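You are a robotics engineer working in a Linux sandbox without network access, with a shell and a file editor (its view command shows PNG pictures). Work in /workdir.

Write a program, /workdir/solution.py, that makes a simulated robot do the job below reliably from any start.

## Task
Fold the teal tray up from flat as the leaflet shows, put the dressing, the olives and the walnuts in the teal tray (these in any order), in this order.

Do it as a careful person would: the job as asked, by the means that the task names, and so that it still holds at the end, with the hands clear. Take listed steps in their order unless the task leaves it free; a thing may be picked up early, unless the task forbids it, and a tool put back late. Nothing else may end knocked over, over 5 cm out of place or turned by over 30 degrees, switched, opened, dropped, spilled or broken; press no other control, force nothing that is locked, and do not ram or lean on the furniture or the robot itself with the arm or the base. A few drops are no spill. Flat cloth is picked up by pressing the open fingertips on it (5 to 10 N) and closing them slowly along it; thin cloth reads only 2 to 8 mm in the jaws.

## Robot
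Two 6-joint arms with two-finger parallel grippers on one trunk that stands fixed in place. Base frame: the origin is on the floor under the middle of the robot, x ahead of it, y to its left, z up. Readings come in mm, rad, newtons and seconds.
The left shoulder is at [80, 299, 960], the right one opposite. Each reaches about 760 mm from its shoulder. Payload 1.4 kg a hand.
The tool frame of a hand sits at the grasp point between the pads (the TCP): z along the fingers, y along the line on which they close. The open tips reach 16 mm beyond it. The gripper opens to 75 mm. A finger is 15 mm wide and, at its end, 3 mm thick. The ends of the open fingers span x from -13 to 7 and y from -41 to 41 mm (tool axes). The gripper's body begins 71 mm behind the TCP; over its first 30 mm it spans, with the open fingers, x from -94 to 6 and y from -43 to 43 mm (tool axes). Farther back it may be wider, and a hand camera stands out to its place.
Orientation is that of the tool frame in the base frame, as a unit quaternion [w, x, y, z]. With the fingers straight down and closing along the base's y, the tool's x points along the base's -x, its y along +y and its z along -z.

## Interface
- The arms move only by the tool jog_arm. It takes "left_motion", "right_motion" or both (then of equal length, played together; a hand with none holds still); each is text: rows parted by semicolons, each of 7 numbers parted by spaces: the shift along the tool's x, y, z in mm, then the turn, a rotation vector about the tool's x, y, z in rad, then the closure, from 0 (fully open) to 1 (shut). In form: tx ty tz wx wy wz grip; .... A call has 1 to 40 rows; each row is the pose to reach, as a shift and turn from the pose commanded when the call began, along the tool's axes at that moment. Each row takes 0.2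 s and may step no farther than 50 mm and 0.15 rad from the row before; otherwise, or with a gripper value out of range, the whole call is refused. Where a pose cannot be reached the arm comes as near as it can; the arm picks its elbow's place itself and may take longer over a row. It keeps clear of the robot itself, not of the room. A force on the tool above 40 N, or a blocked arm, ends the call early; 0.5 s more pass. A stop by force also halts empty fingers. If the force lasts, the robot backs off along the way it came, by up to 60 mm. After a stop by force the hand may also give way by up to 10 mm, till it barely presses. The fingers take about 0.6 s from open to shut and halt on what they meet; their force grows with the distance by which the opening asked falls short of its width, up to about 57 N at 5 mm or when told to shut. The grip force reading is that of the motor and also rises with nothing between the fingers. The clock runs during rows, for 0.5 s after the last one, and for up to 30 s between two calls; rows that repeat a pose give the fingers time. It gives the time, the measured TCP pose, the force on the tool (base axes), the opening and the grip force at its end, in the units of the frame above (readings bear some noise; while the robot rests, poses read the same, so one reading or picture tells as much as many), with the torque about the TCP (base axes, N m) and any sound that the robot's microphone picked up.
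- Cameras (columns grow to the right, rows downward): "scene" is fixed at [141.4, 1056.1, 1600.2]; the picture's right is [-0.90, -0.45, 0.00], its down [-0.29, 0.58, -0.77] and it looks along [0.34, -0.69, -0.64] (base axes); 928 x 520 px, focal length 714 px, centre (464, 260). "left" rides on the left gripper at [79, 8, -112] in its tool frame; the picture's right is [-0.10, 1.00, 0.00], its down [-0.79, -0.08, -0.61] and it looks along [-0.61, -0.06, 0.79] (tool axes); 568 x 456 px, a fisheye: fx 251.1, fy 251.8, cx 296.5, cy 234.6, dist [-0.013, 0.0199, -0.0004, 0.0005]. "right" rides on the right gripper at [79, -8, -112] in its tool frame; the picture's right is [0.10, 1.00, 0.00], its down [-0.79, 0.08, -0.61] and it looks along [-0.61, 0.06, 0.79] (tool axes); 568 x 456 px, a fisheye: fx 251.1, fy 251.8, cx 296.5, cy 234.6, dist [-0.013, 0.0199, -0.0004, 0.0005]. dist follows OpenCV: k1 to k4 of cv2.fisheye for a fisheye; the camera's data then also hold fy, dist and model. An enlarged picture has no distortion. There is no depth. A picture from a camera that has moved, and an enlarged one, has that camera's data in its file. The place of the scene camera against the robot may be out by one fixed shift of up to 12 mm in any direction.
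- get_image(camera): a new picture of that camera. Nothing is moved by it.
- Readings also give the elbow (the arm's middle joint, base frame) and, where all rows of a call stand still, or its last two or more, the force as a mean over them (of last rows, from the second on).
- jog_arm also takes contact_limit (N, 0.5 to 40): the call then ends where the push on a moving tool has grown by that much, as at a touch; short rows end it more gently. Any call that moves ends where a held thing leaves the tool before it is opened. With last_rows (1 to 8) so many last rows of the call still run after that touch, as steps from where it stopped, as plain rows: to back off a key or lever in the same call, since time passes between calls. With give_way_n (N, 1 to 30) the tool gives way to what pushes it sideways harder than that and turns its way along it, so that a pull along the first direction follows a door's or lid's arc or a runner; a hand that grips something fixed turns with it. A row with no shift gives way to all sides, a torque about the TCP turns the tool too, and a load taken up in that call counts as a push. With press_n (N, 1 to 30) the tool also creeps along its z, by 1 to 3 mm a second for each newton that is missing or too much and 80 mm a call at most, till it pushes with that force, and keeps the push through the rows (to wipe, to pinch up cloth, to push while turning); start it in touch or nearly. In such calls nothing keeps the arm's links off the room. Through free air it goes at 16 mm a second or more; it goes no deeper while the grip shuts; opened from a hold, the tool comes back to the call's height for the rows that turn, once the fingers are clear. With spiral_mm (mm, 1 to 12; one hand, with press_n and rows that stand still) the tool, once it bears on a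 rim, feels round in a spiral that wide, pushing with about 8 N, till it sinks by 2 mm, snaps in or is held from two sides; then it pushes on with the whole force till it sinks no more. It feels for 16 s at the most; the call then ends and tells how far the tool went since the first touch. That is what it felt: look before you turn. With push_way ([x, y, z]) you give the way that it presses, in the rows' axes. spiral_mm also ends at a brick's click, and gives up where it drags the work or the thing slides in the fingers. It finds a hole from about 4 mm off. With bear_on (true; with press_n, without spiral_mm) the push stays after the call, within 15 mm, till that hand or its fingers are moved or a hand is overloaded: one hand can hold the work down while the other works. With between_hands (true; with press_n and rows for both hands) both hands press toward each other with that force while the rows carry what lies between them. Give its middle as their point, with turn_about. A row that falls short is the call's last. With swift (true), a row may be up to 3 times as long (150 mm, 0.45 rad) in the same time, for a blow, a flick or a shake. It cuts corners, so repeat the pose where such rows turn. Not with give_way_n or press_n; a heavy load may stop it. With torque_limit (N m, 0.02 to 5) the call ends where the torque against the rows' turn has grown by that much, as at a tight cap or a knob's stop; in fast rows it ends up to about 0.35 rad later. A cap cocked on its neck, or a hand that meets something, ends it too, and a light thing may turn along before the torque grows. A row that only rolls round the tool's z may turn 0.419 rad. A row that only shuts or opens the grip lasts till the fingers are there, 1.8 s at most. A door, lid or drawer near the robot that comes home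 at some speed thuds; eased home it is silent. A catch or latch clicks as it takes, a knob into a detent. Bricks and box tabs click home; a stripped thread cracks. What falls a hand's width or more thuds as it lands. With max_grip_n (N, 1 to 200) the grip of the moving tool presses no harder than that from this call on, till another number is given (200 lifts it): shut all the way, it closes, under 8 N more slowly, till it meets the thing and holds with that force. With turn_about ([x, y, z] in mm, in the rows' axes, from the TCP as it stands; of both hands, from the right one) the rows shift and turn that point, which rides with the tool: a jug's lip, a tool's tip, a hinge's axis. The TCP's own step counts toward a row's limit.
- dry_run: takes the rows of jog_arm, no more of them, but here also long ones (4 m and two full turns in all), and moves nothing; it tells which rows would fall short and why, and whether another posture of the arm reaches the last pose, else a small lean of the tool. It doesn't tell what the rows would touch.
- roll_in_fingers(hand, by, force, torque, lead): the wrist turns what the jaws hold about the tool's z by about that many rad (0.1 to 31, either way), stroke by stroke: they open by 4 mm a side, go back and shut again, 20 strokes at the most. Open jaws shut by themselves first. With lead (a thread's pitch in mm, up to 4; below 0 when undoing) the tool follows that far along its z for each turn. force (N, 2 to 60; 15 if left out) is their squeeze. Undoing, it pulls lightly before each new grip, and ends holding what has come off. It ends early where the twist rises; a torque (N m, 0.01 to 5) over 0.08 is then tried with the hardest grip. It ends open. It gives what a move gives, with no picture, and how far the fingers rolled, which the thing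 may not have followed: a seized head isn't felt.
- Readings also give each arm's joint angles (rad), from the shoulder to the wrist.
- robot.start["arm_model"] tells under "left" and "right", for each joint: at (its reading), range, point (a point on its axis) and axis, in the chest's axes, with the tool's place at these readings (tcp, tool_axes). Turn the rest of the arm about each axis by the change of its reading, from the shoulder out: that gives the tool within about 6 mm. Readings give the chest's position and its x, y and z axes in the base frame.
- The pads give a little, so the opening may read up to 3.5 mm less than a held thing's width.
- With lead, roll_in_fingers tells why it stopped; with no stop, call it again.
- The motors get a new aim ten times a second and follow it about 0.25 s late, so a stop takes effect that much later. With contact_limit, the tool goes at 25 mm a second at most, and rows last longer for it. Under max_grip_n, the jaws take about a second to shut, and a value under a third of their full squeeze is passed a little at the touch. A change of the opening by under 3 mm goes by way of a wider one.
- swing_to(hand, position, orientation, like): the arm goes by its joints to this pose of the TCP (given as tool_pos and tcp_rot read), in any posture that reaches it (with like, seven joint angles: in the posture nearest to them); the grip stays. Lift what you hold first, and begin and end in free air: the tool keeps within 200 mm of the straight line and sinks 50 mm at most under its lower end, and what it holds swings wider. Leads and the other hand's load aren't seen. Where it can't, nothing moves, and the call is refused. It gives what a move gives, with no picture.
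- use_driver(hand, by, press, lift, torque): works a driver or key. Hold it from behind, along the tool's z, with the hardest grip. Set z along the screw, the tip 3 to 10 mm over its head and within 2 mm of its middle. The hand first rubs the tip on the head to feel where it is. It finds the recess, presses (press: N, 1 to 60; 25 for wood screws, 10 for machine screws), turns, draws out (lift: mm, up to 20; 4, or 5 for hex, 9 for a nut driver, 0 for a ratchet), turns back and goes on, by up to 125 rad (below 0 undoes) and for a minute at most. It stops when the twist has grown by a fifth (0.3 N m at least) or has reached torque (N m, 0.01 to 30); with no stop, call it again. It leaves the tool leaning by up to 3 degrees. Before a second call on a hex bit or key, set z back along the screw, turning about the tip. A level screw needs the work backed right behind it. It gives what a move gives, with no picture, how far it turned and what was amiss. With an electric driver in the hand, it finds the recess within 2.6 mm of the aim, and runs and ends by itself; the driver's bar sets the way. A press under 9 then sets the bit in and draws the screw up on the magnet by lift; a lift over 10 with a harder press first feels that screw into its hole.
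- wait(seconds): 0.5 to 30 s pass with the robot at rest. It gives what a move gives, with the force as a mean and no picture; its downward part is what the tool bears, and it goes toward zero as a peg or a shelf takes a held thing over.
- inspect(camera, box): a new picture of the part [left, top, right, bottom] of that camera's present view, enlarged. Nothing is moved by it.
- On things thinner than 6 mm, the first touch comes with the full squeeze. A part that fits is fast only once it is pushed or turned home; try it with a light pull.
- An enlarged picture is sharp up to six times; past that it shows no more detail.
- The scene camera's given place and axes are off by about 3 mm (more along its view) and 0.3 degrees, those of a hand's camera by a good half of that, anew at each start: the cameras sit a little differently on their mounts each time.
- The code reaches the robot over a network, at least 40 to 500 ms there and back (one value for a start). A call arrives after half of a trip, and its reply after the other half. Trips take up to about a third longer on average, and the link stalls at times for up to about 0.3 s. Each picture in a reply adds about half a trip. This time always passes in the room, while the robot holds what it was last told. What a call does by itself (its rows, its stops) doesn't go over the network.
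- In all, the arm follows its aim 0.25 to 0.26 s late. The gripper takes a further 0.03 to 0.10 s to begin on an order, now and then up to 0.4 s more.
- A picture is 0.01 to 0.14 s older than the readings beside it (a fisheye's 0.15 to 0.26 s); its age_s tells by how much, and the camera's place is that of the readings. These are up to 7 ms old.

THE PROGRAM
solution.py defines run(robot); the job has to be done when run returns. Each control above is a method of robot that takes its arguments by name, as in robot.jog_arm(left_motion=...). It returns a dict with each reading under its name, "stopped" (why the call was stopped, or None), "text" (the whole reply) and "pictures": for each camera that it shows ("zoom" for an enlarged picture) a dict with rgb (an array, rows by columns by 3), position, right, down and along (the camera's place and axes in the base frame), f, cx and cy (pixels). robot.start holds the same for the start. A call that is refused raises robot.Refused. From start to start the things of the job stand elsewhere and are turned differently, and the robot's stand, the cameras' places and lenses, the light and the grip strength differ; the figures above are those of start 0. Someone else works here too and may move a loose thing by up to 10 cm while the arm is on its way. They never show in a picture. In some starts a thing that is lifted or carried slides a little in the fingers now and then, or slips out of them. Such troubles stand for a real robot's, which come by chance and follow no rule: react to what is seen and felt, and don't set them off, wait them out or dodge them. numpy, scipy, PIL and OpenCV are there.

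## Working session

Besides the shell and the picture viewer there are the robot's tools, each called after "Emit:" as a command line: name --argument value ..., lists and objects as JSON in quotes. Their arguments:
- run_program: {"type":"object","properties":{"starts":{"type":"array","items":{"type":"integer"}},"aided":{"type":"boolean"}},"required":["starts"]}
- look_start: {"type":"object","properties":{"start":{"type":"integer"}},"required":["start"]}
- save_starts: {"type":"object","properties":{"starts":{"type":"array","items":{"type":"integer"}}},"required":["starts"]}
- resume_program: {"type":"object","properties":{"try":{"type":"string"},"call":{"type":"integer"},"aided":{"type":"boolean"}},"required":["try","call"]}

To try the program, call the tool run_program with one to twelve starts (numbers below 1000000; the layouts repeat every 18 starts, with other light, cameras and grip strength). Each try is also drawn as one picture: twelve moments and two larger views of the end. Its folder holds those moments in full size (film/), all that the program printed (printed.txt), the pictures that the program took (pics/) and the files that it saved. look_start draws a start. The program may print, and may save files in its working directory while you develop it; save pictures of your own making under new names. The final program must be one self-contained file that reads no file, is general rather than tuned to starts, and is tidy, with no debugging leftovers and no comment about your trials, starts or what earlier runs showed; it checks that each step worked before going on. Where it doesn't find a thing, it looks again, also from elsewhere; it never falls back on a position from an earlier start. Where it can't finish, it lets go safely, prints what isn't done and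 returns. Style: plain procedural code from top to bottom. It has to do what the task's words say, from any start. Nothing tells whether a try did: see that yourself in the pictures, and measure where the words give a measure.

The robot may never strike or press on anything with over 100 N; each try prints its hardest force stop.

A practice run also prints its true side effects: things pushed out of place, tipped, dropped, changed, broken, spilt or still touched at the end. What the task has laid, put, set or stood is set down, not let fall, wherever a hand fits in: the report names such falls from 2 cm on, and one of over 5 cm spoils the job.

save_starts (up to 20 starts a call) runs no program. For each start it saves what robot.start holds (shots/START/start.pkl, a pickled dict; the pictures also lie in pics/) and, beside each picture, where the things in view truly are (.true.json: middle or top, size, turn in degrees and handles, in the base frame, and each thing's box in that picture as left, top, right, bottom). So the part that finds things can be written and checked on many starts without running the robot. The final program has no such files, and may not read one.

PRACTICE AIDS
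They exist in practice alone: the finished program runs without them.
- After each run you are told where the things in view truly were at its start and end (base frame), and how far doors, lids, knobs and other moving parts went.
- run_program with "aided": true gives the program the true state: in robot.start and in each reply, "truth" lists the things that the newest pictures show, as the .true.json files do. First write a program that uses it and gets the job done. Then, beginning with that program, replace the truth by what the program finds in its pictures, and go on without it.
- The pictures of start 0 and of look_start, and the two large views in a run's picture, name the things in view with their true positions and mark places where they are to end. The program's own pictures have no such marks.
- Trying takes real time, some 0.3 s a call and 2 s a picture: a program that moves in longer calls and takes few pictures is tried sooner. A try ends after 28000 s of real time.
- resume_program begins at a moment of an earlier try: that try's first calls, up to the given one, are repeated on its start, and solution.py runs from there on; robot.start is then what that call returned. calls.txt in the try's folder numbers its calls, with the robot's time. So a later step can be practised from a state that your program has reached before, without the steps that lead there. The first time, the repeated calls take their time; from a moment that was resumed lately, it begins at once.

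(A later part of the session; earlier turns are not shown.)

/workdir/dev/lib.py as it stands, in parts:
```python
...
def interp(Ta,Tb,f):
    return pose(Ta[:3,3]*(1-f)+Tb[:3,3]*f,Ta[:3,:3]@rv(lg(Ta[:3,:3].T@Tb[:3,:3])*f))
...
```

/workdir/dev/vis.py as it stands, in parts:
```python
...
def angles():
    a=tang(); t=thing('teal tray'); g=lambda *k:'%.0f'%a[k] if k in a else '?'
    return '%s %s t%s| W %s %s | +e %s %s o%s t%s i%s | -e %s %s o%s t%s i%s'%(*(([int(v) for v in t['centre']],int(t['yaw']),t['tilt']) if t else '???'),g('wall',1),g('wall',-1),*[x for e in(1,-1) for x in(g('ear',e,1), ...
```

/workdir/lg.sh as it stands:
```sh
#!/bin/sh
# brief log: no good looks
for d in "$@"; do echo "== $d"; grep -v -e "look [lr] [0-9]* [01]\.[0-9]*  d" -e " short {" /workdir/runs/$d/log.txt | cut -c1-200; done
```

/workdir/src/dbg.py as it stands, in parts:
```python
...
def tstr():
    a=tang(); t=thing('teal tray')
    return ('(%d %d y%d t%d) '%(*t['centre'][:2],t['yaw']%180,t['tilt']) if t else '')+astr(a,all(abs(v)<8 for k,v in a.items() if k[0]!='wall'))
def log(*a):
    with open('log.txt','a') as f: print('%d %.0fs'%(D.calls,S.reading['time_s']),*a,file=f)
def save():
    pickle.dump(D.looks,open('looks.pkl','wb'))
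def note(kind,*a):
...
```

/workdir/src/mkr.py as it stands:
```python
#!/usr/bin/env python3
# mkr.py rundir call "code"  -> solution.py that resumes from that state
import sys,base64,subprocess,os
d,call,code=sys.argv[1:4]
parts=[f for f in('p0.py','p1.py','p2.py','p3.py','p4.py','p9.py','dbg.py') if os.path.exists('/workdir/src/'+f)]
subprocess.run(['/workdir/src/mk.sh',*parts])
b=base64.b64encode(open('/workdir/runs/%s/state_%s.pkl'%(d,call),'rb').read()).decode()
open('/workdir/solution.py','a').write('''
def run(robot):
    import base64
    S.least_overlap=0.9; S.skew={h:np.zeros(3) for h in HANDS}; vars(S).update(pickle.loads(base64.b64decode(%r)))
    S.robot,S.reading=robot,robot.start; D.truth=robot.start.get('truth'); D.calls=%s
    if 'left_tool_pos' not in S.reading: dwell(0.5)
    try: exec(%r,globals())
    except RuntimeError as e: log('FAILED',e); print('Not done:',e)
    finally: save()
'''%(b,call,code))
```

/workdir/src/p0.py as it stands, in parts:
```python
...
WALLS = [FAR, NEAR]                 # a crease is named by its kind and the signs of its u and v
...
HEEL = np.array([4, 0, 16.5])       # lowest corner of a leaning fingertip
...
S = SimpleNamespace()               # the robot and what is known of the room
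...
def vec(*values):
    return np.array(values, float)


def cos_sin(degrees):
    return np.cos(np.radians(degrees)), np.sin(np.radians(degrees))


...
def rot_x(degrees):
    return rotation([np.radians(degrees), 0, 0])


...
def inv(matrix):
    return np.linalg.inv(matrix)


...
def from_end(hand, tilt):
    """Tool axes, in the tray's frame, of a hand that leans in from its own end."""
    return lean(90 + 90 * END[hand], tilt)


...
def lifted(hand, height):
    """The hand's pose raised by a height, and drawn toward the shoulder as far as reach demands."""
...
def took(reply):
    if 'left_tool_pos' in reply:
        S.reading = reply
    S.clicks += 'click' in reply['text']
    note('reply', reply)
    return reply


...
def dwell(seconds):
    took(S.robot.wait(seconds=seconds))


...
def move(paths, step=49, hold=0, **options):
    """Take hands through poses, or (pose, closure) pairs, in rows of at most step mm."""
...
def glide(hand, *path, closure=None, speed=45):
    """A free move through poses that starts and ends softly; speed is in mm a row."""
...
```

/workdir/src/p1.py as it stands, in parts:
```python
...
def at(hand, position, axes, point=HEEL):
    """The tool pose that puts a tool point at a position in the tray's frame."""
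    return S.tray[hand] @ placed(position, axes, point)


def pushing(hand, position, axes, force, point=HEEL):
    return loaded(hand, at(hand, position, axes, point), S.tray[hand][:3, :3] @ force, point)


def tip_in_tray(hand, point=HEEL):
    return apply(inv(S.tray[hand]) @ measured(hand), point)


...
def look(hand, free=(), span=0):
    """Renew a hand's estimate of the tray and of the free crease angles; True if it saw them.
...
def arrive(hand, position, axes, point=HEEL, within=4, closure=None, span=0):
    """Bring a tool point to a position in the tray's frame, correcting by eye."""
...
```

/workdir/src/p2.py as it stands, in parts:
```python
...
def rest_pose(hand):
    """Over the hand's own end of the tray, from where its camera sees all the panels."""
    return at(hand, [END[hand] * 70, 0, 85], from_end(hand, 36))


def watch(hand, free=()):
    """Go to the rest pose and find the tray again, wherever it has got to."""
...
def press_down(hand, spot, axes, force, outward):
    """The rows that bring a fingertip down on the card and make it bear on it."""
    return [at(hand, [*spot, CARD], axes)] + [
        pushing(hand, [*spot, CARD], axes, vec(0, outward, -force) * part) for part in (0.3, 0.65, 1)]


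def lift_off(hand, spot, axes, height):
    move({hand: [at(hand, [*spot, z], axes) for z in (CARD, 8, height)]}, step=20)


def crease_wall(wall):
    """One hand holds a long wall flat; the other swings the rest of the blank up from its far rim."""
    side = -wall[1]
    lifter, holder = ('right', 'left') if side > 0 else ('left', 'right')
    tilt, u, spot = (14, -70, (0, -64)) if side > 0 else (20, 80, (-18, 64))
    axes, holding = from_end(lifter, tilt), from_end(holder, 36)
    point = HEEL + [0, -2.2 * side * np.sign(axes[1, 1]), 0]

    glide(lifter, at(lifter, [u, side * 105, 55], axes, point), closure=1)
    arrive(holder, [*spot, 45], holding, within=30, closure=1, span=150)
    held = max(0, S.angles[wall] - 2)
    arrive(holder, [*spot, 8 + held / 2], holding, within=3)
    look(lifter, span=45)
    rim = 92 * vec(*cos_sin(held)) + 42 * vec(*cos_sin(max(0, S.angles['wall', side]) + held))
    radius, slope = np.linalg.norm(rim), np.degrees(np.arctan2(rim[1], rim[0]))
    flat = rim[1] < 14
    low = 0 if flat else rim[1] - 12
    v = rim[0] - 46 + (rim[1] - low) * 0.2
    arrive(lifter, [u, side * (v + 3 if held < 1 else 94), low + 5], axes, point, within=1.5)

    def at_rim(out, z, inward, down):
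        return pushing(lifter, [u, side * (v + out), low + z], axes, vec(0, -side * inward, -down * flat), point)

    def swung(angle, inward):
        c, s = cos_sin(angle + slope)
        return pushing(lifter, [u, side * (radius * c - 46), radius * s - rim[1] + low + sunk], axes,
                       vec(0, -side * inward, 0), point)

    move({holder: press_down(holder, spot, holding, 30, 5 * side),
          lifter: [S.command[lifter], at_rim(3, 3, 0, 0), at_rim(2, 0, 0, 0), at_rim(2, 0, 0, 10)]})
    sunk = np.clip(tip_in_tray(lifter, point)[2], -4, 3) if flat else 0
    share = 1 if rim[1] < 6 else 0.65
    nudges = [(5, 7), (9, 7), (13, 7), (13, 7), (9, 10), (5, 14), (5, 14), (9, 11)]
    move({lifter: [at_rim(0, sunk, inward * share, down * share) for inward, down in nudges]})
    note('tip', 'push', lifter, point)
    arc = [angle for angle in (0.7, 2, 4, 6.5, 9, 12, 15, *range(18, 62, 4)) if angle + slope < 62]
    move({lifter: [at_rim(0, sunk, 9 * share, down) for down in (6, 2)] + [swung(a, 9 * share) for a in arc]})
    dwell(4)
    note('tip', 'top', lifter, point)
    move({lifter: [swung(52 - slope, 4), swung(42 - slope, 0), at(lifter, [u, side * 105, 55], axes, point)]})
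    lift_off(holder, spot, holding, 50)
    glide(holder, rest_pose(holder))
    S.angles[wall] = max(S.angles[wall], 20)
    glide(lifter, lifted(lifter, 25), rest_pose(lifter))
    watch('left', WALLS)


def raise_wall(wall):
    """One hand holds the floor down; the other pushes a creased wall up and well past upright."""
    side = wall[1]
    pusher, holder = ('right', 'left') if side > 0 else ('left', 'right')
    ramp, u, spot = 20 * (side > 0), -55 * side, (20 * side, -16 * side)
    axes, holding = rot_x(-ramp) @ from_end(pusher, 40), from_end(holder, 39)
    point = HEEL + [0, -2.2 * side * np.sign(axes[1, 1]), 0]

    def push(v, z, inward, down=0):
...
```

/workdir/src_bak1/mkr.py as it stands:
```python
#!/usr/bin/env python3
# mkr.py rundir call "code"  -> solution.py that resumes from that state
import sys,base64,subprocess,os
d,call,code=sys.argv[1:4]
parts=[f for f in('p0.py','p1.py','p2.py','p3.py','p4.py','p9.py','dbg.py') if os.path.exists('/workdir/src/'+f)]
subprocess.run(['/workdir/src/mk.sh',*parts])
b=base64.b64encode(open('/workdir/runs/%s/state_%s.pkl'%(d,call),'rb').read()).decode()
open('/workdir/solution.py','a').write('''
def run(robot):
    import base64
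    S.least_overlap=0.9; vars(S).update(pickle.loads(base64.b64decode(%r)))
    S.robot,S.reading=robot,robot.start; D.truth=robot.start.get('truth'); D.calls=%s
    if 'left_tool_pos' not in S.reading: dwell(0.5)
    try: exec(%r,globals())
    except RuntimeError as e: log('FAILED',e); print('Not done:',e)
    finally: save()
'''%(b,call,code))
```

View /tmp/v.png

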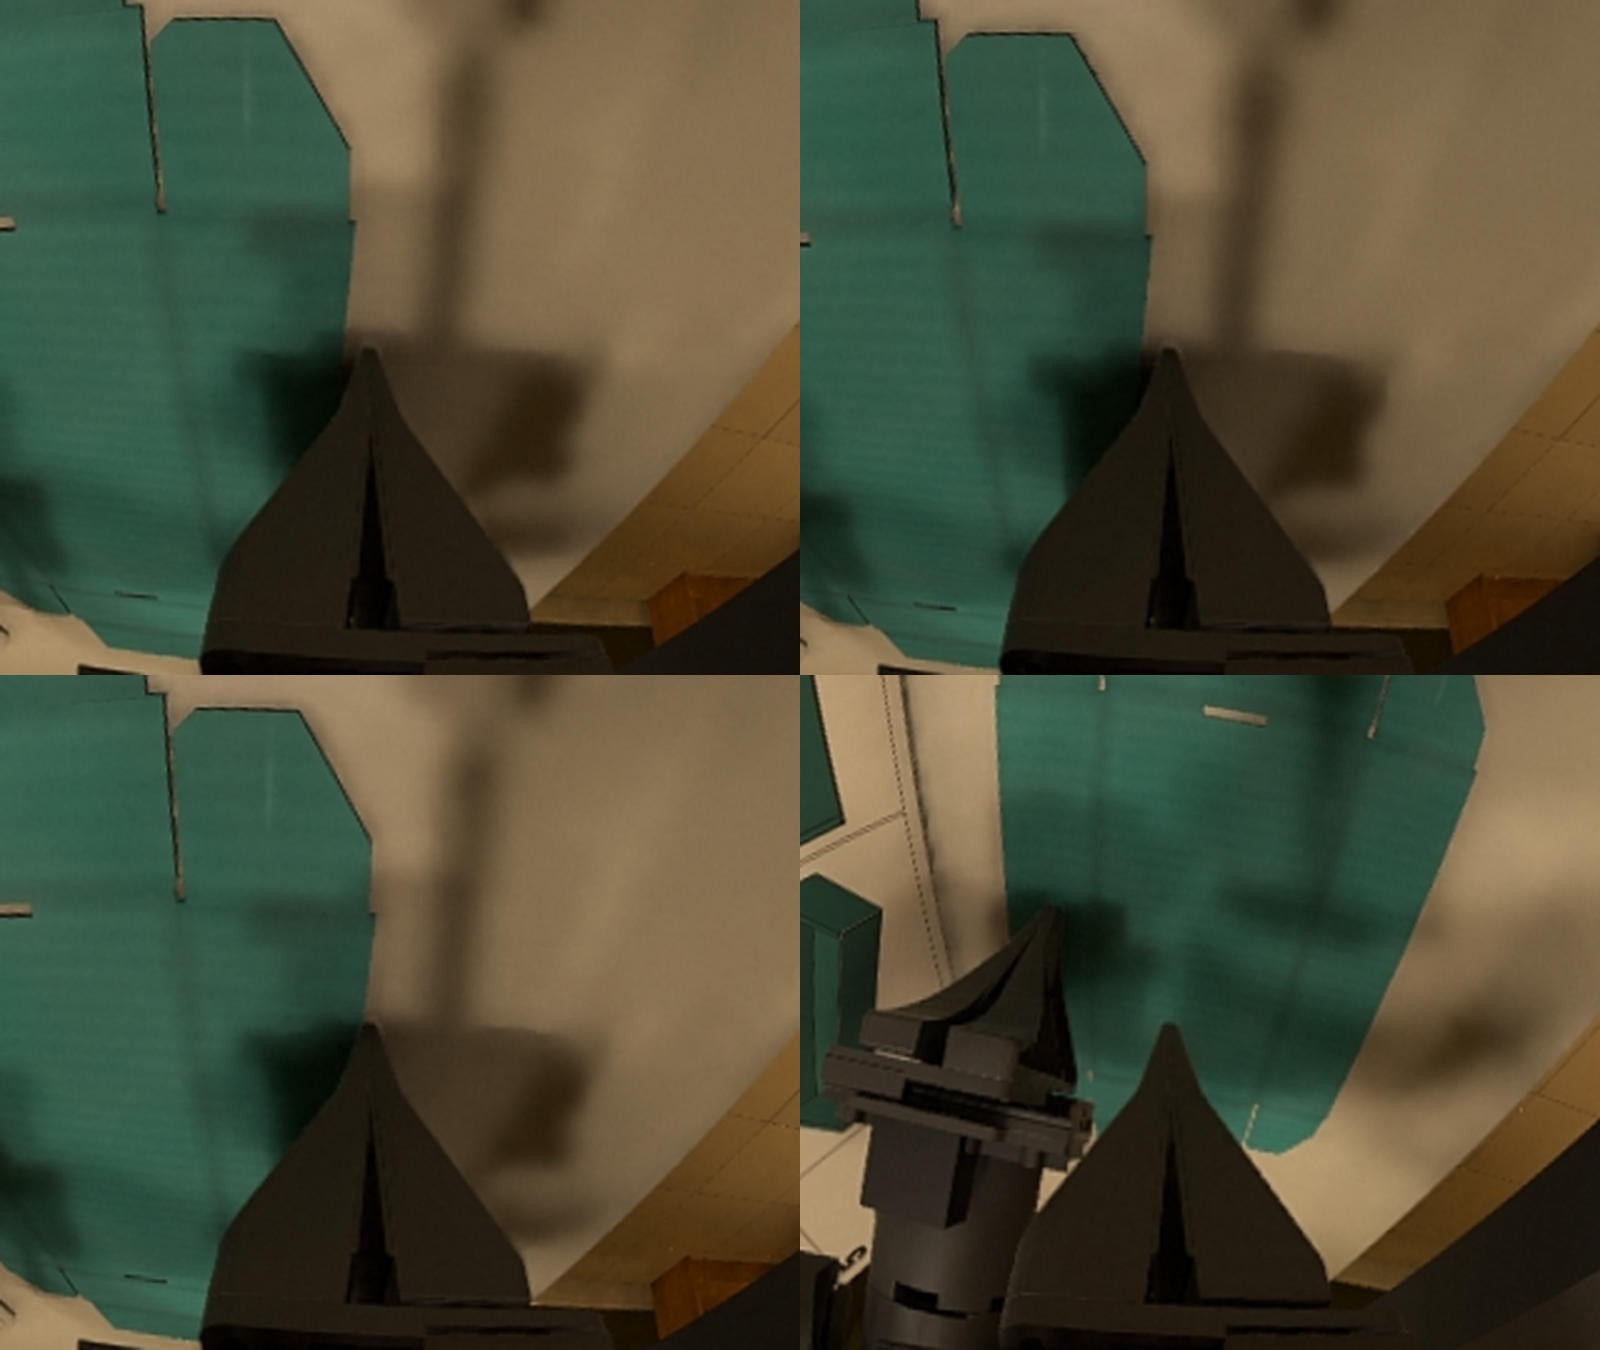

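```bash
cd /workdir/runs; python3 - <<'E'
from PIL import Image
import glob,re,json
def pic(run,call):
    # nth picture-taking call
    calls=[l.split() for l in open(run+'/calls.txt')]
    n=sum(1 for c in calls if c[0].isdigit() and int(c[0])<=call and c[-1] in('get_image',))
    fs=sorted(f for f in glob.glob(run+'/pics/*.png') if not f.split('/')[-1].startswith('000'))
    return fs[n-1]
L=[('065_start0',53),('065_start5',66),('065_start15',51),('065_start10',71),('065_start10',97),('065_start10',119)]
o=Image.new('RGB',(1500,1000))
for i,(r,c) in enumerate(L):
    f=pic(r,c); print(f)
    o.paste(Image.open(f).crop((260,160,340,240)).resize((500,500),Image.BICUBIC),((i%3)*500,(i//3)*500))
o.save('/tmp/v.png')
E
```

```text
065_start0/pics/065_right.png
065_start5/pics/082_right.png
065_start15/pics/064_right.png
065_start10/pics/087_right.png
065_start10/pics/117_right.png
065_start10/pics/143_right.png
```

View /tmp/v.png

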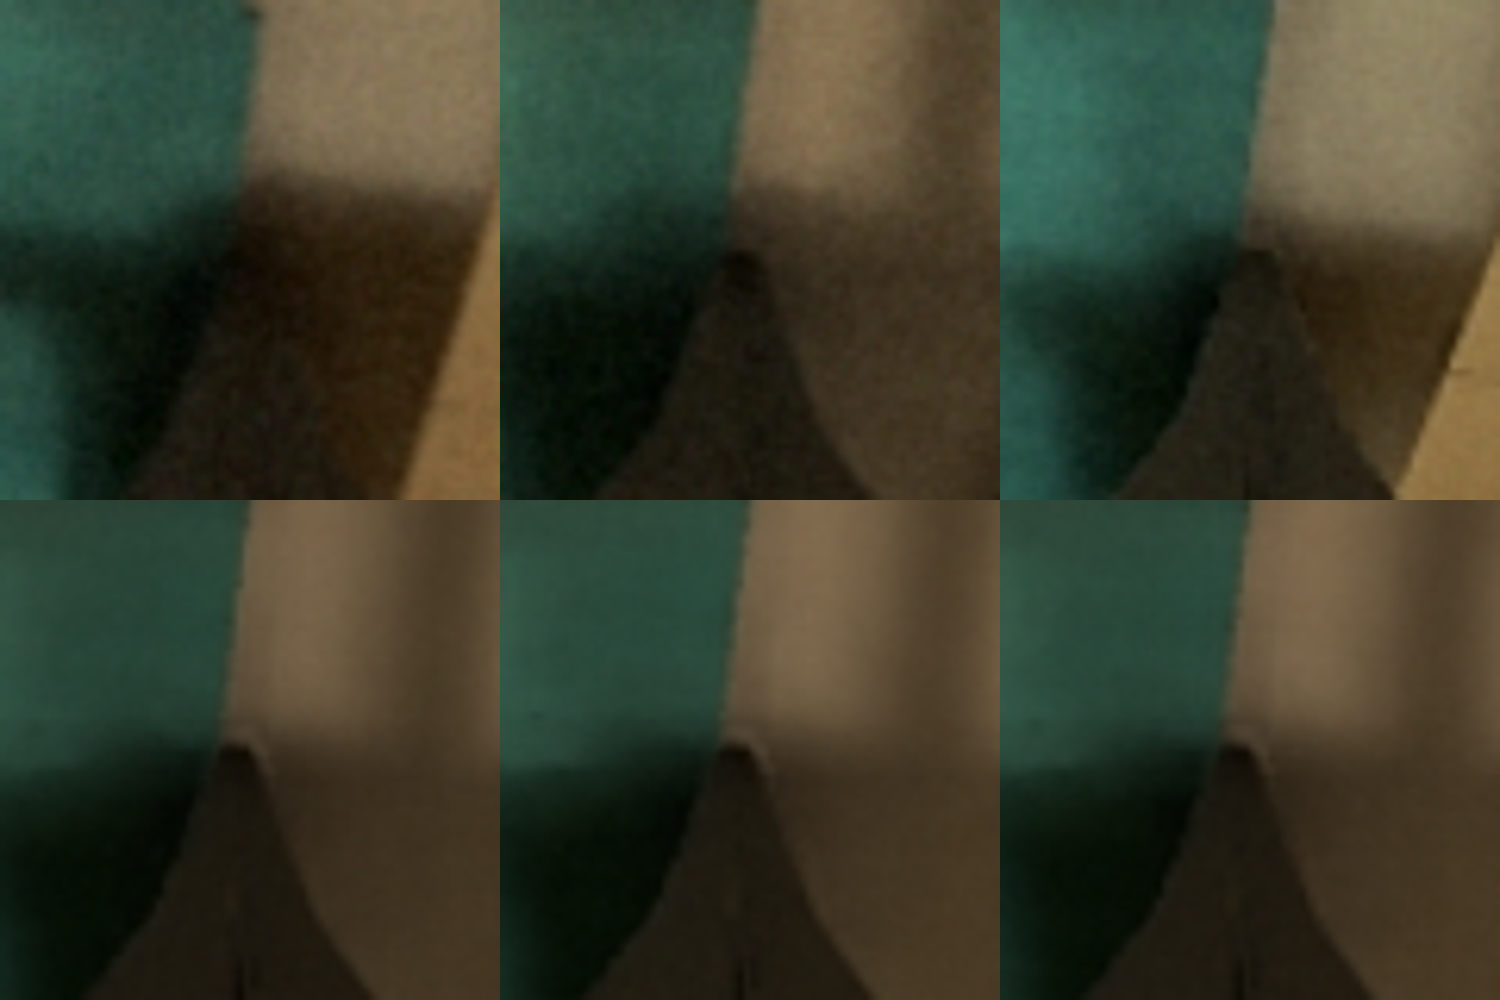

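```bash
cd /workdir/src; cat > x1.py <<'E'
def trial(ramp,inward,prof,tilt=14,u=-70):
    side=1; lifter,holder='right','left'
    axes=rot_x(-ramp)@from_end(lifter,tilt)
    point = HEEL + [0, -2.2 * side * np.sign(axes[1, 1]), 0]
    glide(lifter,at(lifter,[u,98,20],axes,point))
    arrive(lifter,[u,91,5],axes,point,within=1.5)
    def at_rim(out,z,i,d): return pushing(lifter,[u,88+out,z],axes,vec(0,-i,-d),point)
    move({lifter:[at_rim(3,3,0,0),at_rim(2,0,0,0),at_rim(2,0,0,10)]})
    sunk=np.clip(tip_in_tray(lifter,point)[2],-4,3)
    nudges = [(5, 7), (9, 7), (13, 7), (13, 7), (9, 10), (5, 14), (5, 14), (9, 11)] if prof==0 else [(5,7),(9,7),(inward+4,7),(inward+4,5),(inward+4,5),(inward,8)]
    move({lifter: [at_rim(0,sunk,i,d) for i,d in nudges]})
    p0=tip_in_tray(lifter,point); F=inv(S.tray[lifter])[:3,:3]@S.reading['right_wrist_force']
    def swung(a):
        c,s=cos_sin(a); return pushing(lifter,[u,134*c-46,134*s+sunk],axes,vec(0,-inward,0),point)
    move({lifter:[at_rim(0,sunk,inward,d) for d in (6,2)]+[swung(a) for a in (0.7,2,4,6.5,9)]})
    took(S.robot.get_image(camera='right'))
    log('TRIAL',ramp,inward,prof,'sunk %.1f'%sunk,p0,F,'->',tip_in_tray(lifter,point),tstr())
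    move({lifter:[at(lifter,[u,92,18],axes,point),at(lifter,[u,100,20],axes,point)]})
spot=(0,-64); holding=from_end('left',36)
glide('right', at('right', [-70,105, 55], from_end('right',14)), closure=1)
arrive('left', [*spot, 45], holding, within=30, closure=1, span=150)
arrive('left', [*spot, 8], holding, within=3)
look('right',span=45)
move({'left':press_down('left',spot,holding,30,5)})
for a in [(0,9,0),(0,9,0),(0,13,0),(0,13,1),(0,6,1),(10,9,0),(10,9,1),(10,13,1),(20,9,0),(20,9,1),(20,6,1),(20,13,1),(0,9,1),(10,9,1),(20,9,1)]: trial(*a)
E
python3 mkr.py 065_start10 58 "$(cat x1.py)"
```

```text
(no output)
```

Emit:
resume_program --try "065_start10" --call 58 --aided true

```text
start 10: the program ran to its end; ended at 288 s after 171 calls; force stops 1, the hardest at 40 N; side effects: topping tray front is still touched; picture: runs/066_start10/film.png
truly, at the start (base frame, mm): teal tray middle [375.0, 18.0, 741.0], turned 94.0 degrees; dressing middle [318.0, -372.0, 796.0], turned 51.0 degrees; teal tray inside top [371.0, 18.0, 742.0], turned 94.0 degrees; olives middle [396.0, -354.0, 790.0], turned 59.0 degrees; walnuts middle [474.0, -336.0, 783.0], turned 67.0 degrees; teal tray back wall middle [308.0, 14.0, 741.0], turned to -0.0 degrees (shut 90.0, open 0.0); teal tray left back ear middle [318.0, -108.0, 741.0], turned to 0.0 degrees (shut 90.0, open 0.0); teal tray right back ear middle [302.0, 136.0, 741.0], turned to 0.0 degrees (shut 90.0, open 0.0); teal tray left outer wall middle [383.0, -108.0, 741.0], turned to 0.0 degrees (shut 90.0, open 0.0); teal tray front wall middle [442.0, 23.0, 741.0], turned to -0.0 degrees (shut 90.0, open 0.0); teal tray right outer wall middle [367.0, 145.0, 741.0], turned to 0.0 degrees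 (shut 90.0, open 0.0); teal tray left wall top middle [385.0, -132.0, 741.0], turned to -0.0 degrees (shut 90.0, open 0.0); teal tray right wall top middle [365.0, 168.0, 741.0], turned to -0.0 degrees (shut 90.0, open 0.0); teal tray left inner wall middle [386.0, -154.0, 741.0], turned to -0.0 degrees (shut 90.0, open 0.0); teal tray left front ear middle [448.0, -100.0, 741.0], turned to 0.0 degrees (shut 90.0, open 0.0); teal tray right inner wall middle [364.0, 191.0, 741.0], turned to -0.0 degrees (shut 90.0, open 0.0)
truly, at the end (base frame, mm): teal tray middle [355.0, 138.0, 741.0], turned 99.0 degrees; dressing middle [318.0, -372.0, 796.0], turned 51.0 degrees; teal tray inside top [351.0, 137.0, 742.0], turned 99.0 degrees; olives middle [396.0, -354.0, 790.0], turned 59.0 degrees; teal tray front wall middle [421.0, 149.0, 741.0], turned to 0.3 degrees (shut 90.0, open 0.0); teal tray left back ear middle [311.0, 6.0, 742.0], turned to 0.2 degrees (shut 90.0, open 0.0); teal tray back wall middle [289.0, 127.0, 742.0], turned to 0.6 degrees (shut 90.0, open 0.0); teal tray right front ear middle [399.0, 269.0, 741.0], turned to 0.8 degrees (shut 90.0, open 0.0); teal tray left outer wall middle [376.0, 13.0, 741.0], turned to 0.2 degrees (shut 90.0, open 0.0); teal tray left front ear middle [440.0, 28.0, 741.0], turned to 0.4 degrees (shut 90.0, open 0.0); teal tray left wall top middle [380.0, -10.0, 741.0], turned to -0.0 degrees (shut 90.0, open 0.0); teal tray right outer wall middle [334.0, 263.0, 741.0], turned to 0.2 degrees (shut 90.0, open 0.0); teal tray left inner wall middle [383.0, -33.0, 741.0], turned to -0.0 degrees (shut 90.0, open 0.0); tray leaflet middle [568.0, 165.0, 873.0], turned -82.0 degrees; teal tray right wall top middle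 [330.0, 286.0, 741.0], turned to -0.0 degrees (shut 90.0, open 0.0); teal tray right back ear middle [271.0, 248.0, 742.0], turned to 0.3 degrees (shut 90.0, open 0.0)
truly, parts that move: teal tray back wall turns from 90 (shut) to 0 (open) degrees: -0 at the start, -0 to 2.3 on the way, 0.6 at the end; teal tray left back ear turns from 90 (shut) to 0 (open) degrees: 0 at the start, 0 to 0.3 on the way, 0.2 at the end; teal tray right back ear turns from 90 (shut) to 0 (open) degrees: 0 at the start, 0 to 0.4 on the way, 0.3 at the end; teal tray left outer wall turns from 90 (shut) to 0 (open) degrees: 0 at the start, 0 to 0.2 on the way, 0.2 at the end; teal tray front wall turns from 90 (shut) to 0 (open) degrees: -0 at the start, -0.1 to 8.1 on the way, 0.3 at the end; teal tray right outer wall turns from 90 (shut) to 0 (open) degrees: 0 at the start, 0 to 0.7 on the way, 0.2 at the end; teal tray left wall top turns from 90 (shut) to 0 (open) degrees: -0 at the start, -0 to -0 on the way, -0 at the end; teal tray right wall top turns from 90 (shut) to 0 (open) degrees: -0 at the start, -0 to -0 on the way, -0 at the end
```

```bash
cd /workdir; ./lg.sh 066_start10
```

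```text
== 066_start10
74 109s TRIAL 0 9 0 sunk 0.5 [-73.  85.   2.] [ 2.  5. 12.] -> [-72.  82.  19.] (351 140 y96 t6) W 6 2
84 121s TRIAL 0 9 0 sunk 0.6 [-73.  84.   1.] [ 1.  5. 12.] -> [-72.  82.  20.] (351 140 y96 t7) W 7 2
96 135s TRIAL 0 13 0 sunk 0.5 [-74.  87.   1.] [ 2.  5. 13.] -> [-75.  78.  21.] (352 139 y97 t7) W 7 2
106 147s TRIAL 0 13 1 sunk 0.1 [-74.  83.   1.] [ 1.  8. 11.] -> [-73.  80.  20.] (352 139 y97 t7) W 7 2
118 160s TRIAL 0 6 1 sunk 0.6 [-73.  84.   1.] [-1.  3.  7.] -> [-73.  82.  21.] (353 139 y97 t8) W 8 2
128 172s TRIAL 10 9 0 sunk 0.4 [-74.  84.   1.] [-1.  6.  9.] -> [-67.  64.  31.] (352 139 y97 t0) W -0 1
138 184s TRIAL 10 9 1 sunk 0.7 [-72.  84.   2.] [ 2.  5. 10.] -> [-72.  82.  21.] (353 139 y97 t7) W 7 2
148 195s TRIAL 10 13 1 sunk 0.3 [-73.  82.   2.] [-1. 10.  9.] -> [-74.  79.  23.] (354 139 y98 t8) W 8 2
160 209s TRIAL 20 9 0 sunk 0.1 [-73.  85.   1.] [-1.  6. 10.] -> [-65.  65.  33.] (353 139 y98 t0) W 0 1
170 221s TRIAL 20 9 1 sunk 0.1 [-72.  85.   2.] [-0.  7. 11.] -> [-66.  63.  32.] (353 139 y98 t0) W 0 1
178 230s TRIAL 20 6 1 sunk 0.4 [-72.  86.   1.] [ 2.  4. 12.] -> [-65.  71.  28.] (353 139 y98 t0) W 0 1
186 240s TRIAL 20 13 1 sunk 0.6 [-76.  81.   3.] [-2.  9.  8.] -> [-65.  52.  40.] (355 138 y99 t1) W 0 1
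200 256s TRIAL 0 9 1 sunk -0.1 [-73.  84.   1.] [-0.  7.  6.] -> [-73.  81.  21.] (356 138 y99 t8) W 8 2
214 271s TRIAL 10 9 1 sunk 0.4 [-73.  83.   3.] [2. 4. 6.] -> [-65.  63.  32.] (355 138 y99 t0) W 0 1
228 286s TRIAL 20 9 1 sunk 0.2 [-72.  85.   2.] [1. 5. 5.] -> [-64.  65.  34.] (355 138 y99 t0) W 0 1
```

```bash
cd /workdir/src; cat > x1.py <<'E'
def trial(ramp,inward,prof,tilt=14,u=-70,chunks=((0.7,2,4,6.5,9,12),(15,),(18,),(22,))):
    side=1; lifter,holder='right','left'
    axes=rot_x(-ramp)@from_end(lifter,tilt)
    point = HEEL + [0, -2.2 * side * np.sign(axes[1, 1]), 0]
    glide(lifter,at(lifter,[u,98,20],axes,point))
    arrive(lifter,[u,91,5],axes,point,within=1.5)
    def at_rim(out,z,i,d): return pushing(lifter,[u,88+out,z],axes,vec(0,-i,-d),point)
    move({lifter:[at_rim(3,3,0,0),at_rim(2,0,0,0),at_rim(2,0,0,10)]})
    sunk=np.clip(tip_in_tray(lifter,point)[2],-4,3)
    nudges = [(5, 7), (9, 7), (13, 7), (13, 7), (9, 10), (5, 14), (5, 14), (9, 11)] if prof==0 else [(5,7),(9,7),(inward+4,7),(inward+4,5),(inward+4,5),(inward,8)]
    move({lifter: [at_rim(0,sunk,i,d) for i,d in nudges]})
    p0=tip_in_tray(lifter,point); F=inv(S.tray[lifter])[:3,:3]@S.reading['right_wrist_force']
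    def swung(a):
        c,s=cos_sin(a); return pushing(lifter,[u,134*c-46,134*s+sunk],axes,vec(0,-inward,0),point)
    pre=[at_rim(0,sunk,inward,d) for d in (6,2)]
    log('TRIAL',ramp,inward,prof,'sunk %.1f'%sunk,p0,F)
    for ch in chunks:
        move({lifter:pre+[swung(a) for a in ch]}); pre=[]
        took(S.robot.get_image(camera='right'))
        log('   ',ch[-1],tip_in_tray(lifter,point),inv(S.tray[lifter])[:3,:3]@S.reading['right_wrist_force'],tstr())
    move({lifter:[at(lifter,[u,92,40],axes,point),at(lifter,[u,100,30],axes,point)]})
spot=(0,-64); holding=from_end('left',36)
glide('right', at('right', [-70,105, 55], from_end('right',14)), closure=1)
arrive('left', [*spot, 45], holding, within=30, closure=1, span=150)
arrive('left', [*spot, 8], holding, within=3)
look('right',span=45)
move({'left':press_down('left',spot,holding,30,5)})
for a in [(0,9,0),(0,9,0),(-6,9,0),(-12,9,0),(-6,9,1),(-12,9,1),(-18,9,1),(0,13,1)]: trial(*a,chunks=((0.7,2,4,6.5,9,12),))
trial(0,9,0)
E
python3 mkr.py 065_start10 58 "$(cat x1.py)"; cat ../runs/065_start10/printed.txt | head; ls ../runs/065_start10
```

```text
Not done: the wall did not stay bent
calls.txt
film
film.png
log.txt
looks.pkl
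pics
printed.txt
solution.py
state_106.pkl
state_128.pkl
state_19.pkl
state_31.pkl
state_5.pkl
state_58.pkl
state_80.pkl
```

Emit:
resume_program --try "065_start10" --call 58 --aided true

```text
start 10: the program ran to its end; ended at 215 s after 107 calls; force stops 0; side effects: topping tray front is still touched; picture: runs/067_start10/film.png
truly, at the start (base frame, mm): teal tray middle [375.0, 18.0, 741.0], turned 94.0 degrees; dressing middle [318.0, -372.0, 796.0], turned 51.0 degrees; teal tray inside top [371.0, 18.0, 742.0], turned 94.0 degrees; olives middle [396.0, -354.0, 790.0], turned 59.0 degrees; walnuts middle [474.0, -336.0, 783.0], turned 67.0 degrees; teal tray back wall middle [308.0, 14.0, 741.0], turned to -0.0 degrees (shut 90.0, open 0.0); teal tray left back ear middle [318.0, -108.0, 741.0], turned to 0.0 degrees (shut 90.0, open 0.0); teal tray right back ear middle [302.0, 136.0, 741.0], turned to 0.0 degrees (shut 90.0, open 0.0); teal tray left outer wall middle [383.0, -108.0, 741.0], turned to 0.0 degrees (shut 90.0, open 0.0); teal tray front wall middle [442.0, 23.0, 741.0], turned to -0.0 degrees (shut 90.0, open 0.0); teal tray right outer wall middle [367.0, 145.0, 741.0], turned to 0.0 degrees (shut 90.0, open 0.0); teal tray left wall top middle [385.0, -132.0, 741.0], turned to -0.0 degrees (shut 90.0, open 0.0); teal tray right wall top middle [365.0, 168.0, 741.0], turned to -0.0 degrees (shut 90.0, open 0.0); teal tray left inner wall middle [386.0, -154.0, 741.0], turned to -0.0 degrees (shut 90.0, open 0.0); teal tray left front ear middle [448.0, -100.0, 741.0], turned to 0.0 degrees (shut 90.0, open 0.0); teal tray right inner wall middle [364.0, 191.0, 741.0], turned to -0.0 degrees (shut 90.0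, open 0.0)
truly, at the end (base frame, mm): teal tray middle [354.0, 138.0, 741.0], turned 99.0 degrees; dressing middle [318.0, -372.0, 796.0], turned 51.0 degrees; teal tray inside top [350.0, 138.0, 742.0], turned 99.0 degrees; olives middle [396.0, -354.0, 790.0], turned 59.0 degrees; walnuts middle [474.0, -336.0, 783.0], turned 67.0 degrees; teal tray front wall middle [420.0, 148.0, 741.0], turned to 0.2 degrees (shut 90.0, open 0.0); teal tray left back ear middle [308.0, 8.0, 742.0], turned to 0.2 degrees (shut 90.0, open 0.0); teal tray back wall middle [288.0, 129.0, 742.0], turned to 0.7 degrees (shut 90.0, open 0.0); teal tray right front ear middle [400.0, 269.0, 741.0], turned to 0.8 degrees (shut 90.0, open 0.0); teal tray left outer wall middle [373.0, 13.0, 741.0], turned to 0.2 degrees (shut 90.0, open 0.0); teal tray left front ear middle [437.0, 27.0, 741.0], turned to 0.4 degrees (shut 90.0, open 0.0); teal tray left wall top middle [376.0, -10.0, 741.0], turned to -0.0 degrees (shut 90.0, open 0.0); teal tray right outer wall middle [335.0, 264.0, 741.0], turned to 0.2 degrees (shut 90.0, open 0.0); teal tray left inner wall middle [380.0, -33.0, 741.0], turned to -0.0 degrees (shut 90.0, open 0.0); tray leaflet middle [568.0, 165.0, 873.0], turned -82.0 degrees; teal tray right wall top middle [332.0, 287.0, 741.0], turned to -0.0 degrees (shut 90.0, open 0.0)
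truly, parts that move: teal tray back wall turns from 90 (shut) to 0 (open) degrees: -0 at the start, -0.2 to 4.3 on the way, 0.7 at the end; teal tray left back ear turns from 90 (shut) to 0 (open) degrees: 0 at the start, 0 to 0.3 on the way, 0.2 at the end; teal tray right back ear turns from 90 (shut) to 0 (open) degrees: 0 at the start, 0 to 0.4 on the way, 0.4 at the end; teal tray left outer wall turns from 90 (shut) to 0 (open) degrees: 0 at the start, 0 to 0.3 on the way, 0.2 at the end; teal tray front wall turns from 90 (shut) to 0 (open) degrees: -0 at the start, -0 to 12.5 on the way, 0.2 at the end; teal tray right outer wall turns from 90 (shut) to 0 (open) degrees: 0 at the start, 0 to 0.3 on the way, 0.2 at the end; teal tray left wall top turns from 90 (shut) to 0 (open) degrees: -0 at the start, -0 to -0 on the way, -0 at the end; teal tray right wall top turns from 90 (shut) to 0 (open) degrees: -0 at the start, -0 to -0 on the way, -0 at the end
```

```bash
cd /workdir; ./lg.sh 067_start10
```

```text
== 067_start10
72 107s TRIAL 0 9 0 sunk 0.3 [-73.  84.   1.] [ 3.  5. 12.]
74 110s     12 [-72.  81.  26.] [-1.  5. -1.] (351 140 y96 t9) W 9 3
80 118s TRIAL 0 9 0 sunk 1.1 [-72.  83.   2.] [ 2.  5. 10.]
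82 120s     12 [-72.  80.  28.] [-0.  6. -1.] (352 140 y96 t10) W 10 3
92 132s TRIAL -6 9 0 sunk 1.9 [-72.  82.   2.] [-1.  7.  4.]
94 134s     12 [-72.  78.  30.] [-2.  6.  0.] (352 140 y96 t11) W 10 4
102 144s TRIAL -12 9 0 sunk 0.9 [-72.  85.   1.] [-0.  5. 11.]
104 146s     12 [-72.  80.  27.] [-1.  7. -0.] (351 140 y96 t10) W 10 4
110 154s TRIAL -6 9 1 sunk 0.7 [-71.  84.   2.] [ 1.  3. 12.]
112 157s     12 [-71.  80.  27.] [-1.  7. -1.] (351 140 y97 t10) W 10 4
120 166s TRIAL -12 9 1 sunk 0.5 [-74.  85.   1.] [-1.  7. 10.]
122 169s     12 [-73.  80.  26.] [-1.  6. -1.] (351 140 y97 t9) W 9 4
130 178s TRIAL -18 9 1 sunk 0.3 [-72.  87.   0.] [-2.  7. 10.]
131 181s   ! ['right hand out of reach, approached as far as the arm can: row 8 (row 8: the arm would meet the other arm; short by 7.0 mm and 0.0 rad)']
132 181s     12 [-71.  81.  18.] [-1.  8. -1.] (351 140 y97 t7) W 6 2
144 194s TRIAL 0 13 1 sunk 0.4 [-74.  83.   2.] [-4. 16. 17.]
146 197s     12 [-78.  74.  26.] [-4. 11.  1.] (355 139 y98 t8) W 8 4
156 208s TRIAL 0 9 0 sunk 0.3 [-72.  84.   2.] [-2.  7.  7.]
158 211s     12 [-72.  80.  29.] [-1.  6. -1.] (355 139 y99 t10) W 10 3
160 212s     15 [-72.  78.  35.] [-1.  7. -1.] (355 139 y99 t13) W 12 4
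162 213s     18 [-65.  55.  48.] [-0.  0. -0.] (354 139 y99 t0) W 0 1
164 214s     22 [-62.  49.  58.] [-2.  2. -1.] (354 139 y99 t0) W 0 1
```

```bash
cd /workdir/src; cat > x1.py <<'E'
def trial(ramp=0,tilt=14,tilt2=None,inward=9,gap=0,hx=4,test='roll',u=-70,press=14):
    side=1; lifter,holder='right','left'
    def ax(r,t): return rot_x(-r)@from_end(lifter,t)
    axes=ax(ramp,tilt); sg=np.sign(axes[1,1])
    point = vec(hx,(gap/2 if gap else -2.2)*sg,16.5)
    glide(lifter,at(lifter,[u,98,20],axes,point),closure=1-gap/75)
    arrive(lifter,[u,91,5],axes,point,within=1.5)
    def at_rim(out,z,i,d): return pushing(lifter,[u,88+out,z],axes,vec(0,-i,-d),point)
    move({lifter:[at_rim(3,3,0,0),at_rim(2,0,0,0),at_rim(2,0,0,10)]})
    sunk=np.clip(tip_in_tray(lifter,point)[2],-4,3)
    nudges = [(5, 7), (9, 7), (13, 7), (13, 7), (9, 10), (5, press), (5, press), (9, 11)]
    move({lifter: [at_rim(0,sunk,i,d) for i,d in nudges]})
    p0=tip_in_tray(lifter,point)
    def swung(a,axes=axes):
        c,s=cos_sin(a); return pushing(lifter,[u,134*c-46,134*s+sunk],axes,vec(0,-inward,0),point)
    move({lifter:[at_rim(0,sunk,inward,d) for d in (6,2)]+[swung(a) for a in (0.7,2,4,6.5)]})
    t=tilt
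    if tilt2 is not None:
        t=tilt2; move({lifter:[swung(6.5,ax(ramp,x)) for x in np.linspace(tilt,tilt2,8)]})
    move({lifter:[swung(a,ax(ramp,t)) for a in (9,12)]})
    took(S.robot.get_image(camera='right')); st=tstr()
    vs=[tip_in_tray(lifter,point)[1]]; z=tip_in_tray(lifter,point)[2]
    for k in range(1,7):
        if vs[-1]<70: break
        if test=='roll': move({lifter:[swung(12,ax(ramp+5*k,t))]},hold=1)
        else: dwell(4)
        vs.append(tip_in_tray(lifter,point)[1])
    took(S.robot.get_image(camera='right'))
    log('TRIAL',test,'r',ramp,'t',tilt,tilt2,'in',inward,'gap',gap,p0,'z%.1f'%z,st[-12:],np.array(vs),tstr()[-12:])
    move({lifter:[at(lifter,[u,92,35],axes,point),at(lifter,[u,100,30],axes,point)]})
spot=(0,-64); holding=from_end('left',36)
glide('right', at('right', [-70,105, 55], from_end('right',14)), closure=1)
arrive('left', [*spot, 45], holding, within=30, closure=1, span=150)
arrive('left', [*spot, 8], holding, within=3)
look('right',span=45)
move({'left':press_down('left',spot,holding,30,5)})
trial(); trial(test='wait'); trial(ramp=-8); trial(ramp=-8,test='wait')
trial(ramp=4,gap=60); trial(ramp=4,gap=60,test='wait'); trial(ramp=4,gap=60,inward=6)
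trial(tilt=-4,tilt2=25,hx=-8); trial(tilt=2,tilt2=30,hx=-8); trial(tilt=14,tilt2=35); trial(tilt=14,tilt2=-10);trial(tilt=30); trial(press=22); trial(inward=6)
E
python3 mkr.py 065_start10 58 "$(cat x1.py)"
```

```text
(no output)
```

Emit:
resume_program --try "065_start10" --call 58 --aided true

```text
start 10: the program ran to its end; ended at 453 s after 261 calls; force stops 0; side effects: topping tray front is still touched; picture: runs/068_start10/film.png
truly, at the start (base frame, mm): teal tray middle [375.0, 18.0, 741.0], turned 94.0 degrees; dressing middle [318.0, -372.0, 796.0], turned 51.0 degrees; teal tray inside top [371.0, 18.0, 742.0], turned 94.0 degrees; olives middle [396.0, -354.0, 790.0], turned 59.0 degrees; walnuts middle [474.0, -336.0, 783.0], turned 67.0 degrees; teal tray back wall middle [308.0, 14.0, 741.0], turned to -0.0 degrees (shut 90.0, open 0.0); teal tray left back ear middle [318.0, -108.0, 741.0], turned to 0.0 degrees (shut 90.0, open 0.0); teal tray right back ear middle [302.0, 136.0, 741.0], turned to 0.0 degrees (shut 90.0, open 0.0); teal tray left outer wall middle [383.0, -108.0, 741.0], turned to 0.0 degrees (shut 90.0, open 0.0); teal tray front wall middle [442.0, 23.0, 741.0], turned to -0.0 degrees (shut 90.0, open 0.0); teal tray right outer wall middle [367.0, 145.0, 741.0], turned to 0.0 degrees (shut 90.0, open 0.0); teal tray left wall top middle [385.0, -132.0, 741.0], turned to -0.0 degrees (shut 90.0, open 0.0); teal tray right wall top middle [365.0, 168.0, 741.0], turned to -0.0 degrees (shut 90.0, open 0.0); teal tray left inner wall middle [386.0, -154.0, 741.0], turned to -0.0 degrees (shut 90.0, open 0.0); teal tray left front ear middle [448.0, -100.0, 741.0], turned to 0.0 degrees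 (shut 90.0, open 0.0); teal tray right inner wall middle [364.0, 191.0, 741.0], turned to -0.0 degrees (shut 90.0, open 0.0)
truly, at the end (base frame, mm): teal tray middle [351.0, 139.0, 741.0], turned 98.0 degrees; dressing middle [318.0, -372.0, 796.0], turned 51.0 degrees; teal tray inside top [347.0, 138.0, 742.0], turned 98.0 degrees; olives middle [396.0, -354.0, 790.0], turned 59.0 degrees; walnuts middle [474.0, -336.0, 783.0], turned 67.0 degrees; teal tray front wall middle [417.0, 148.0, 741.0], turned to -0.0 degrees (shut 90.0, open 0.0); teal tray left back ear middle [302.0, 9.0, 741.0], turned to 0.2 degrees (shut 90.0, open 0.0); teal tray back wall middle [284.0, 130.0, 741.0], turned to 1.1 degrees (shut 90.0, open 0.0); teal tray right front ear middle [399.0, 269.0, 741.0], turned to 0.8 degrees (shut 90.0, open 0.0); teal tray left outer wall middle [368.0, 13.0, 741.0], turned to 0.2 degrees (shut 90.0, open 0.0); teal tray left front ear middle [432.0, 26.0, 741.0], turned to 0.5 degrees (shut 90.0, open 0.0); teal tray left wall top middle [371.0, -10.0, 741.0], turned to -0.0 degrees (shut 90.0, open 0.0); teal tray right outer wall middle [333.0, 265.0, 741.0], turned to 0.2 degrees (shut 90.0, open 0.0); teal tray left inner wall middle [374.0, -33.0, 741.0], turned to -0.0 degrees (shut 90.0, open 0.0); tray leaflet middle [568.0, 165.0, 873.0], turned -82.0 degrees; teal tray right wall top middle [330.0, 288.0, 741.0], turned to -0.0 degrees (shut 90.0, open 0.0)
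truly, parts that move: teal tray back wall turns from 90 (shut) to 0 (open) degrees: -0 at the start, -0 to 3.9 on the way, 1.1 at the end; teal tray left back ear turns from 90 (shut) to 0 (open) degrees: 0 at the start, 0 to 0.3 on the way, 0.2 at the end; teal tray right back ear turns from 90 (shut) to 0 (open) degrees: 0 at the start, 0 to 0.4 on the way, 0.4 at the end; teal tray left outer wall turns from 90 (shut) to 0 (open) degrees: 0 at the start, 0 to 0.3 on the way, 0.2 at the end; teal tray front wall turns from 90 (shut) to 0 (open) degrees: -0 at the start, -0 to 11.7 on the way, -0 at the end; teal tray right outer wall turns from 90 (shut) to 0 (open) degrees: 0 at the start, 0 to 0.3 on the way, 0.2 at the end; teal tray left wall top turns from 90 (shut) to 0 (open) degrees: -0 at the start, -0 to -0 on the way, -0 at the end; teal tray right wall top turns from 90 (shut) to 0 (open) degrees: -0 at the start, -0 to -0 on the way, -0 at the end
```

```bash
cd /workdir; ./lg.sh $(ls runs | tail -1)
```

```text
== 068_start10
82 117s TRIAL roll r 0 t 14 None in 9 gap 0 [-73.  85.   1.] z25.5 96 t9) W 9 2 [81. 81. 82. 83. 84. 85. 86.] 96 t7) W 7 3
98 157s TRIAL wait r 0 t 14 None in 9 gap 0 [-72.  88.   1.] z27.7  t10) W 10 3 [80. 80. 80. 80. 80. 80. 79.]  t10) W 10 3
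116 176s TRIAL roll r -8 t 14 None in 9 gap 0 [-73.  86.   1.] z27.6  t10) W 10 4 [80. 80. 81. 82. 82. 83. 84.] 97 t7) W 7 4
132 216s TRIAL wait r -8 t 14 None in 9 gap 0 [-72.  87.   1.] z27.3 97 t9) W 9 4 [80. 80. 80. 80. 80. 80. 80.]  t10) W 10 4
150 236s TRIAL roll r 4 t 14 None in 9 gap 60 [-73.  84.   0.] z26.6  t10) W 10 3 [81. 81. 83. 83. 84. 85. 85.] 97 t9) W 9 3
170 280s TRIAL wait r 4 t 14 None in 9 gap 60 [-74.  83.   0.] z27.3  t10) W 10 3 [79. 79. 79. 79. 79. 79. 79.]  t11) W 11 3
188 299s TRIAL roll r 4 t 14 None in 6 gap 60 [-73.  86.   0.] z24.9 97 t9) W 9 2 [82. 83. 83. 84. 85. 86. 87.] 97 t7) W 7 2
211 326s TRIAL roll r 0 t -4 25 in 9 gap 0 [-73.  82.   0.] z25.7 97 t5) W 5 1 [78. 79. 80. 81. 82. 84. 85.] 97 t2) W 2 1
232 350s TRIAL roll r 0 t 2 30 in 9 gap 0 [-71.  84.   2.] z28.5 97 t6) W 6 2 [80. 81. 82. 83. 85. 86. 88.] 97 t2) W 2 2
249 372s TRIAL roll r 0 t 14 35 in 9 gap 0 [-73.  85.   1.] z23.9 97 t6) W 6 2 [80. 81. 82. 83. 83. 85. 86.] 97 t4) W 4 2
265 391s TRIAL roll r 0 t 14 -10 in 9 gap 0 [-72.  84.   1.] z28.0  t12) W 12 4 [82. 82. 71. 62.] 98 t0) W 0 1
287 416s TRIAL roll r 0 t 30 None in 9 gap 0 [-74.  84.   1.] z29.0  t10) W 10 3 [79. 79. 80. 81. 82. 83. 84.] 98 t8) W 8 3
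305 436s TRIAL roll r 0 t 14 None in 9 gap 0 [-73.  84.   2.] z27.8  t10) W 10 3 [80. 81. 82. 82. 83. 84. 86.] 98 t8) W 8 3
318 451s TRIAL roll r 0 t 14 None in 6 gap 0 [-73.  87.   0.] z28.8 8 t0) W -0 1 [71. 65.] 8 t0) W -0 1
```

```bash
cd /workdir/src; cp -r /workdir/src /workdir/src_bak2; python3 - <<'E'
s=open('p2.py').read()
a=s.index('def crease_wall(wall):'); b=s.index('def raise_wall(wall):')
new='''def crease_wall(wall):
    """One hand holds a long wall flat; the other swings the rest of the blank up from its far rim.

    A rim that lies on the table is lifted by the friction of the outer finger's pad."""
    side = -wall[1]
    lifter, holder = ('right', 'left') if side > 0 else ('left', 'right')
    tilt, u, spot = (14, -70, (0, -64)) if side > 0 else (20, 80, (-18, 64))
    holding, held = from_end(holder, 36), max(0, S.angles[wall] - 2)
    rim = 92 * vec(*cos_sin(held)) + 42 * vec(*cos_sin(max(0, S.angles['wall', side]) + held))
    radius, slope = np.linalg.norm(rim), np.degrees(np.arctan2(rim[1], rim[0]))
    flat = rim[1] < 14
    low = 0 if flat else rim[1] - 12
    v = rim[0] - 46 + (rim[1] - low) * 0.2
    axes, inward = rot_x(-4 * side * flat) @ from_end(lifter, tilt), 9 if rim[1] < 6 else 6

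    def finger(gap=56):
        point = HEEL + [0, (gap / 2 if flat else -2.2) * side * np.sign(axes[1, 1]), 0]
        return point, 1 - gap / 75 * flat

    def at_rim(out, z, share, down):
        force = vec(0, -side * inward * share, -down * flat)
        return pushing(lifter, [u, side * (v + out), low + z], axes, force, point)

    def swung(angle, share=1):
        c, s = cos_sin(angle + slope)
        point, closure = finger(np.interp(angle, (15, 42), (56, 10)))
        return pushing(lifter, [u, side * (radius * c - 46), radius * s - rim[1] + low + sunk], axes,
                       vec(0, -side * inward * share, 0), point), closure

    point, closure = finger()
    glide(lifter, at(lifter, [u, side * 105, 55], axes, point), closure=closure)
    arrive(holder, [*spot, 45], holding, within=30, closure=1, span=150)
    arrive(holder, [*spot, 8 + held / 2], holding, within=3)
    look(lifter, span=45)
    arrive(lifter, [u, side * (v + 3 if held < 1 else 94), low + 5], axes, point, within=1.5)
    move({holder: press_down(holder, spot, holding, 30, 5 * side),
          lifter: [S.command[lifter], at_rim(3, 3, 0, 0), at_rim(2, 0, 0, 0), at_rim(2, 0, 0, 10)]})
    sunk = np.clip(tip_in_tray(lifter, point)[2], -4, 3) if flat else 0
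    nudges = [(0.6, 7), (1, 7), (1.4, 7), (1.4, 7), (1, 10), (0.6, 14), (0.6, 14), (1, 11)]
    move({lifter: [at_rim(0, sunk, share, down) for share, down in nudges]})
    note('tip', 'push', lifter, point)
    arc = [angle for angle in (0.7, 2, 4, 6.5, 9, 12, 15, *range(18, 62, 4)) if angle + slope < 62]
    move({lifter: [at_rim(0, sunk, 1, down) for down in (8, 5, 3, 1)] + [swung(angle) for angle in arc]})
    dwell(4)
    note('tip', 'top', lifter, finger(10)[0])
    move({lifter: [swung(52 - slope, 0.5), swung(42 - slope, 0), at(lifter, [u, side * 105, 55], axes)]})
    lift_off(holder, spot, holding, 50)
    glide(holder, rest_pose(holder))
    S.angles[wall] = max(S.angles[wall], 20)
    glide(lifter, lifted(lifter, 25), rest_pose(lifter), closure=1)
    watch('left', WALLS)


'''
open('p2.py','w').write(s[:a]+new+s[b:])
E
python3 mkr.py 065_start10 58 "fold_long_walls()"
```

```text
(no output)
```

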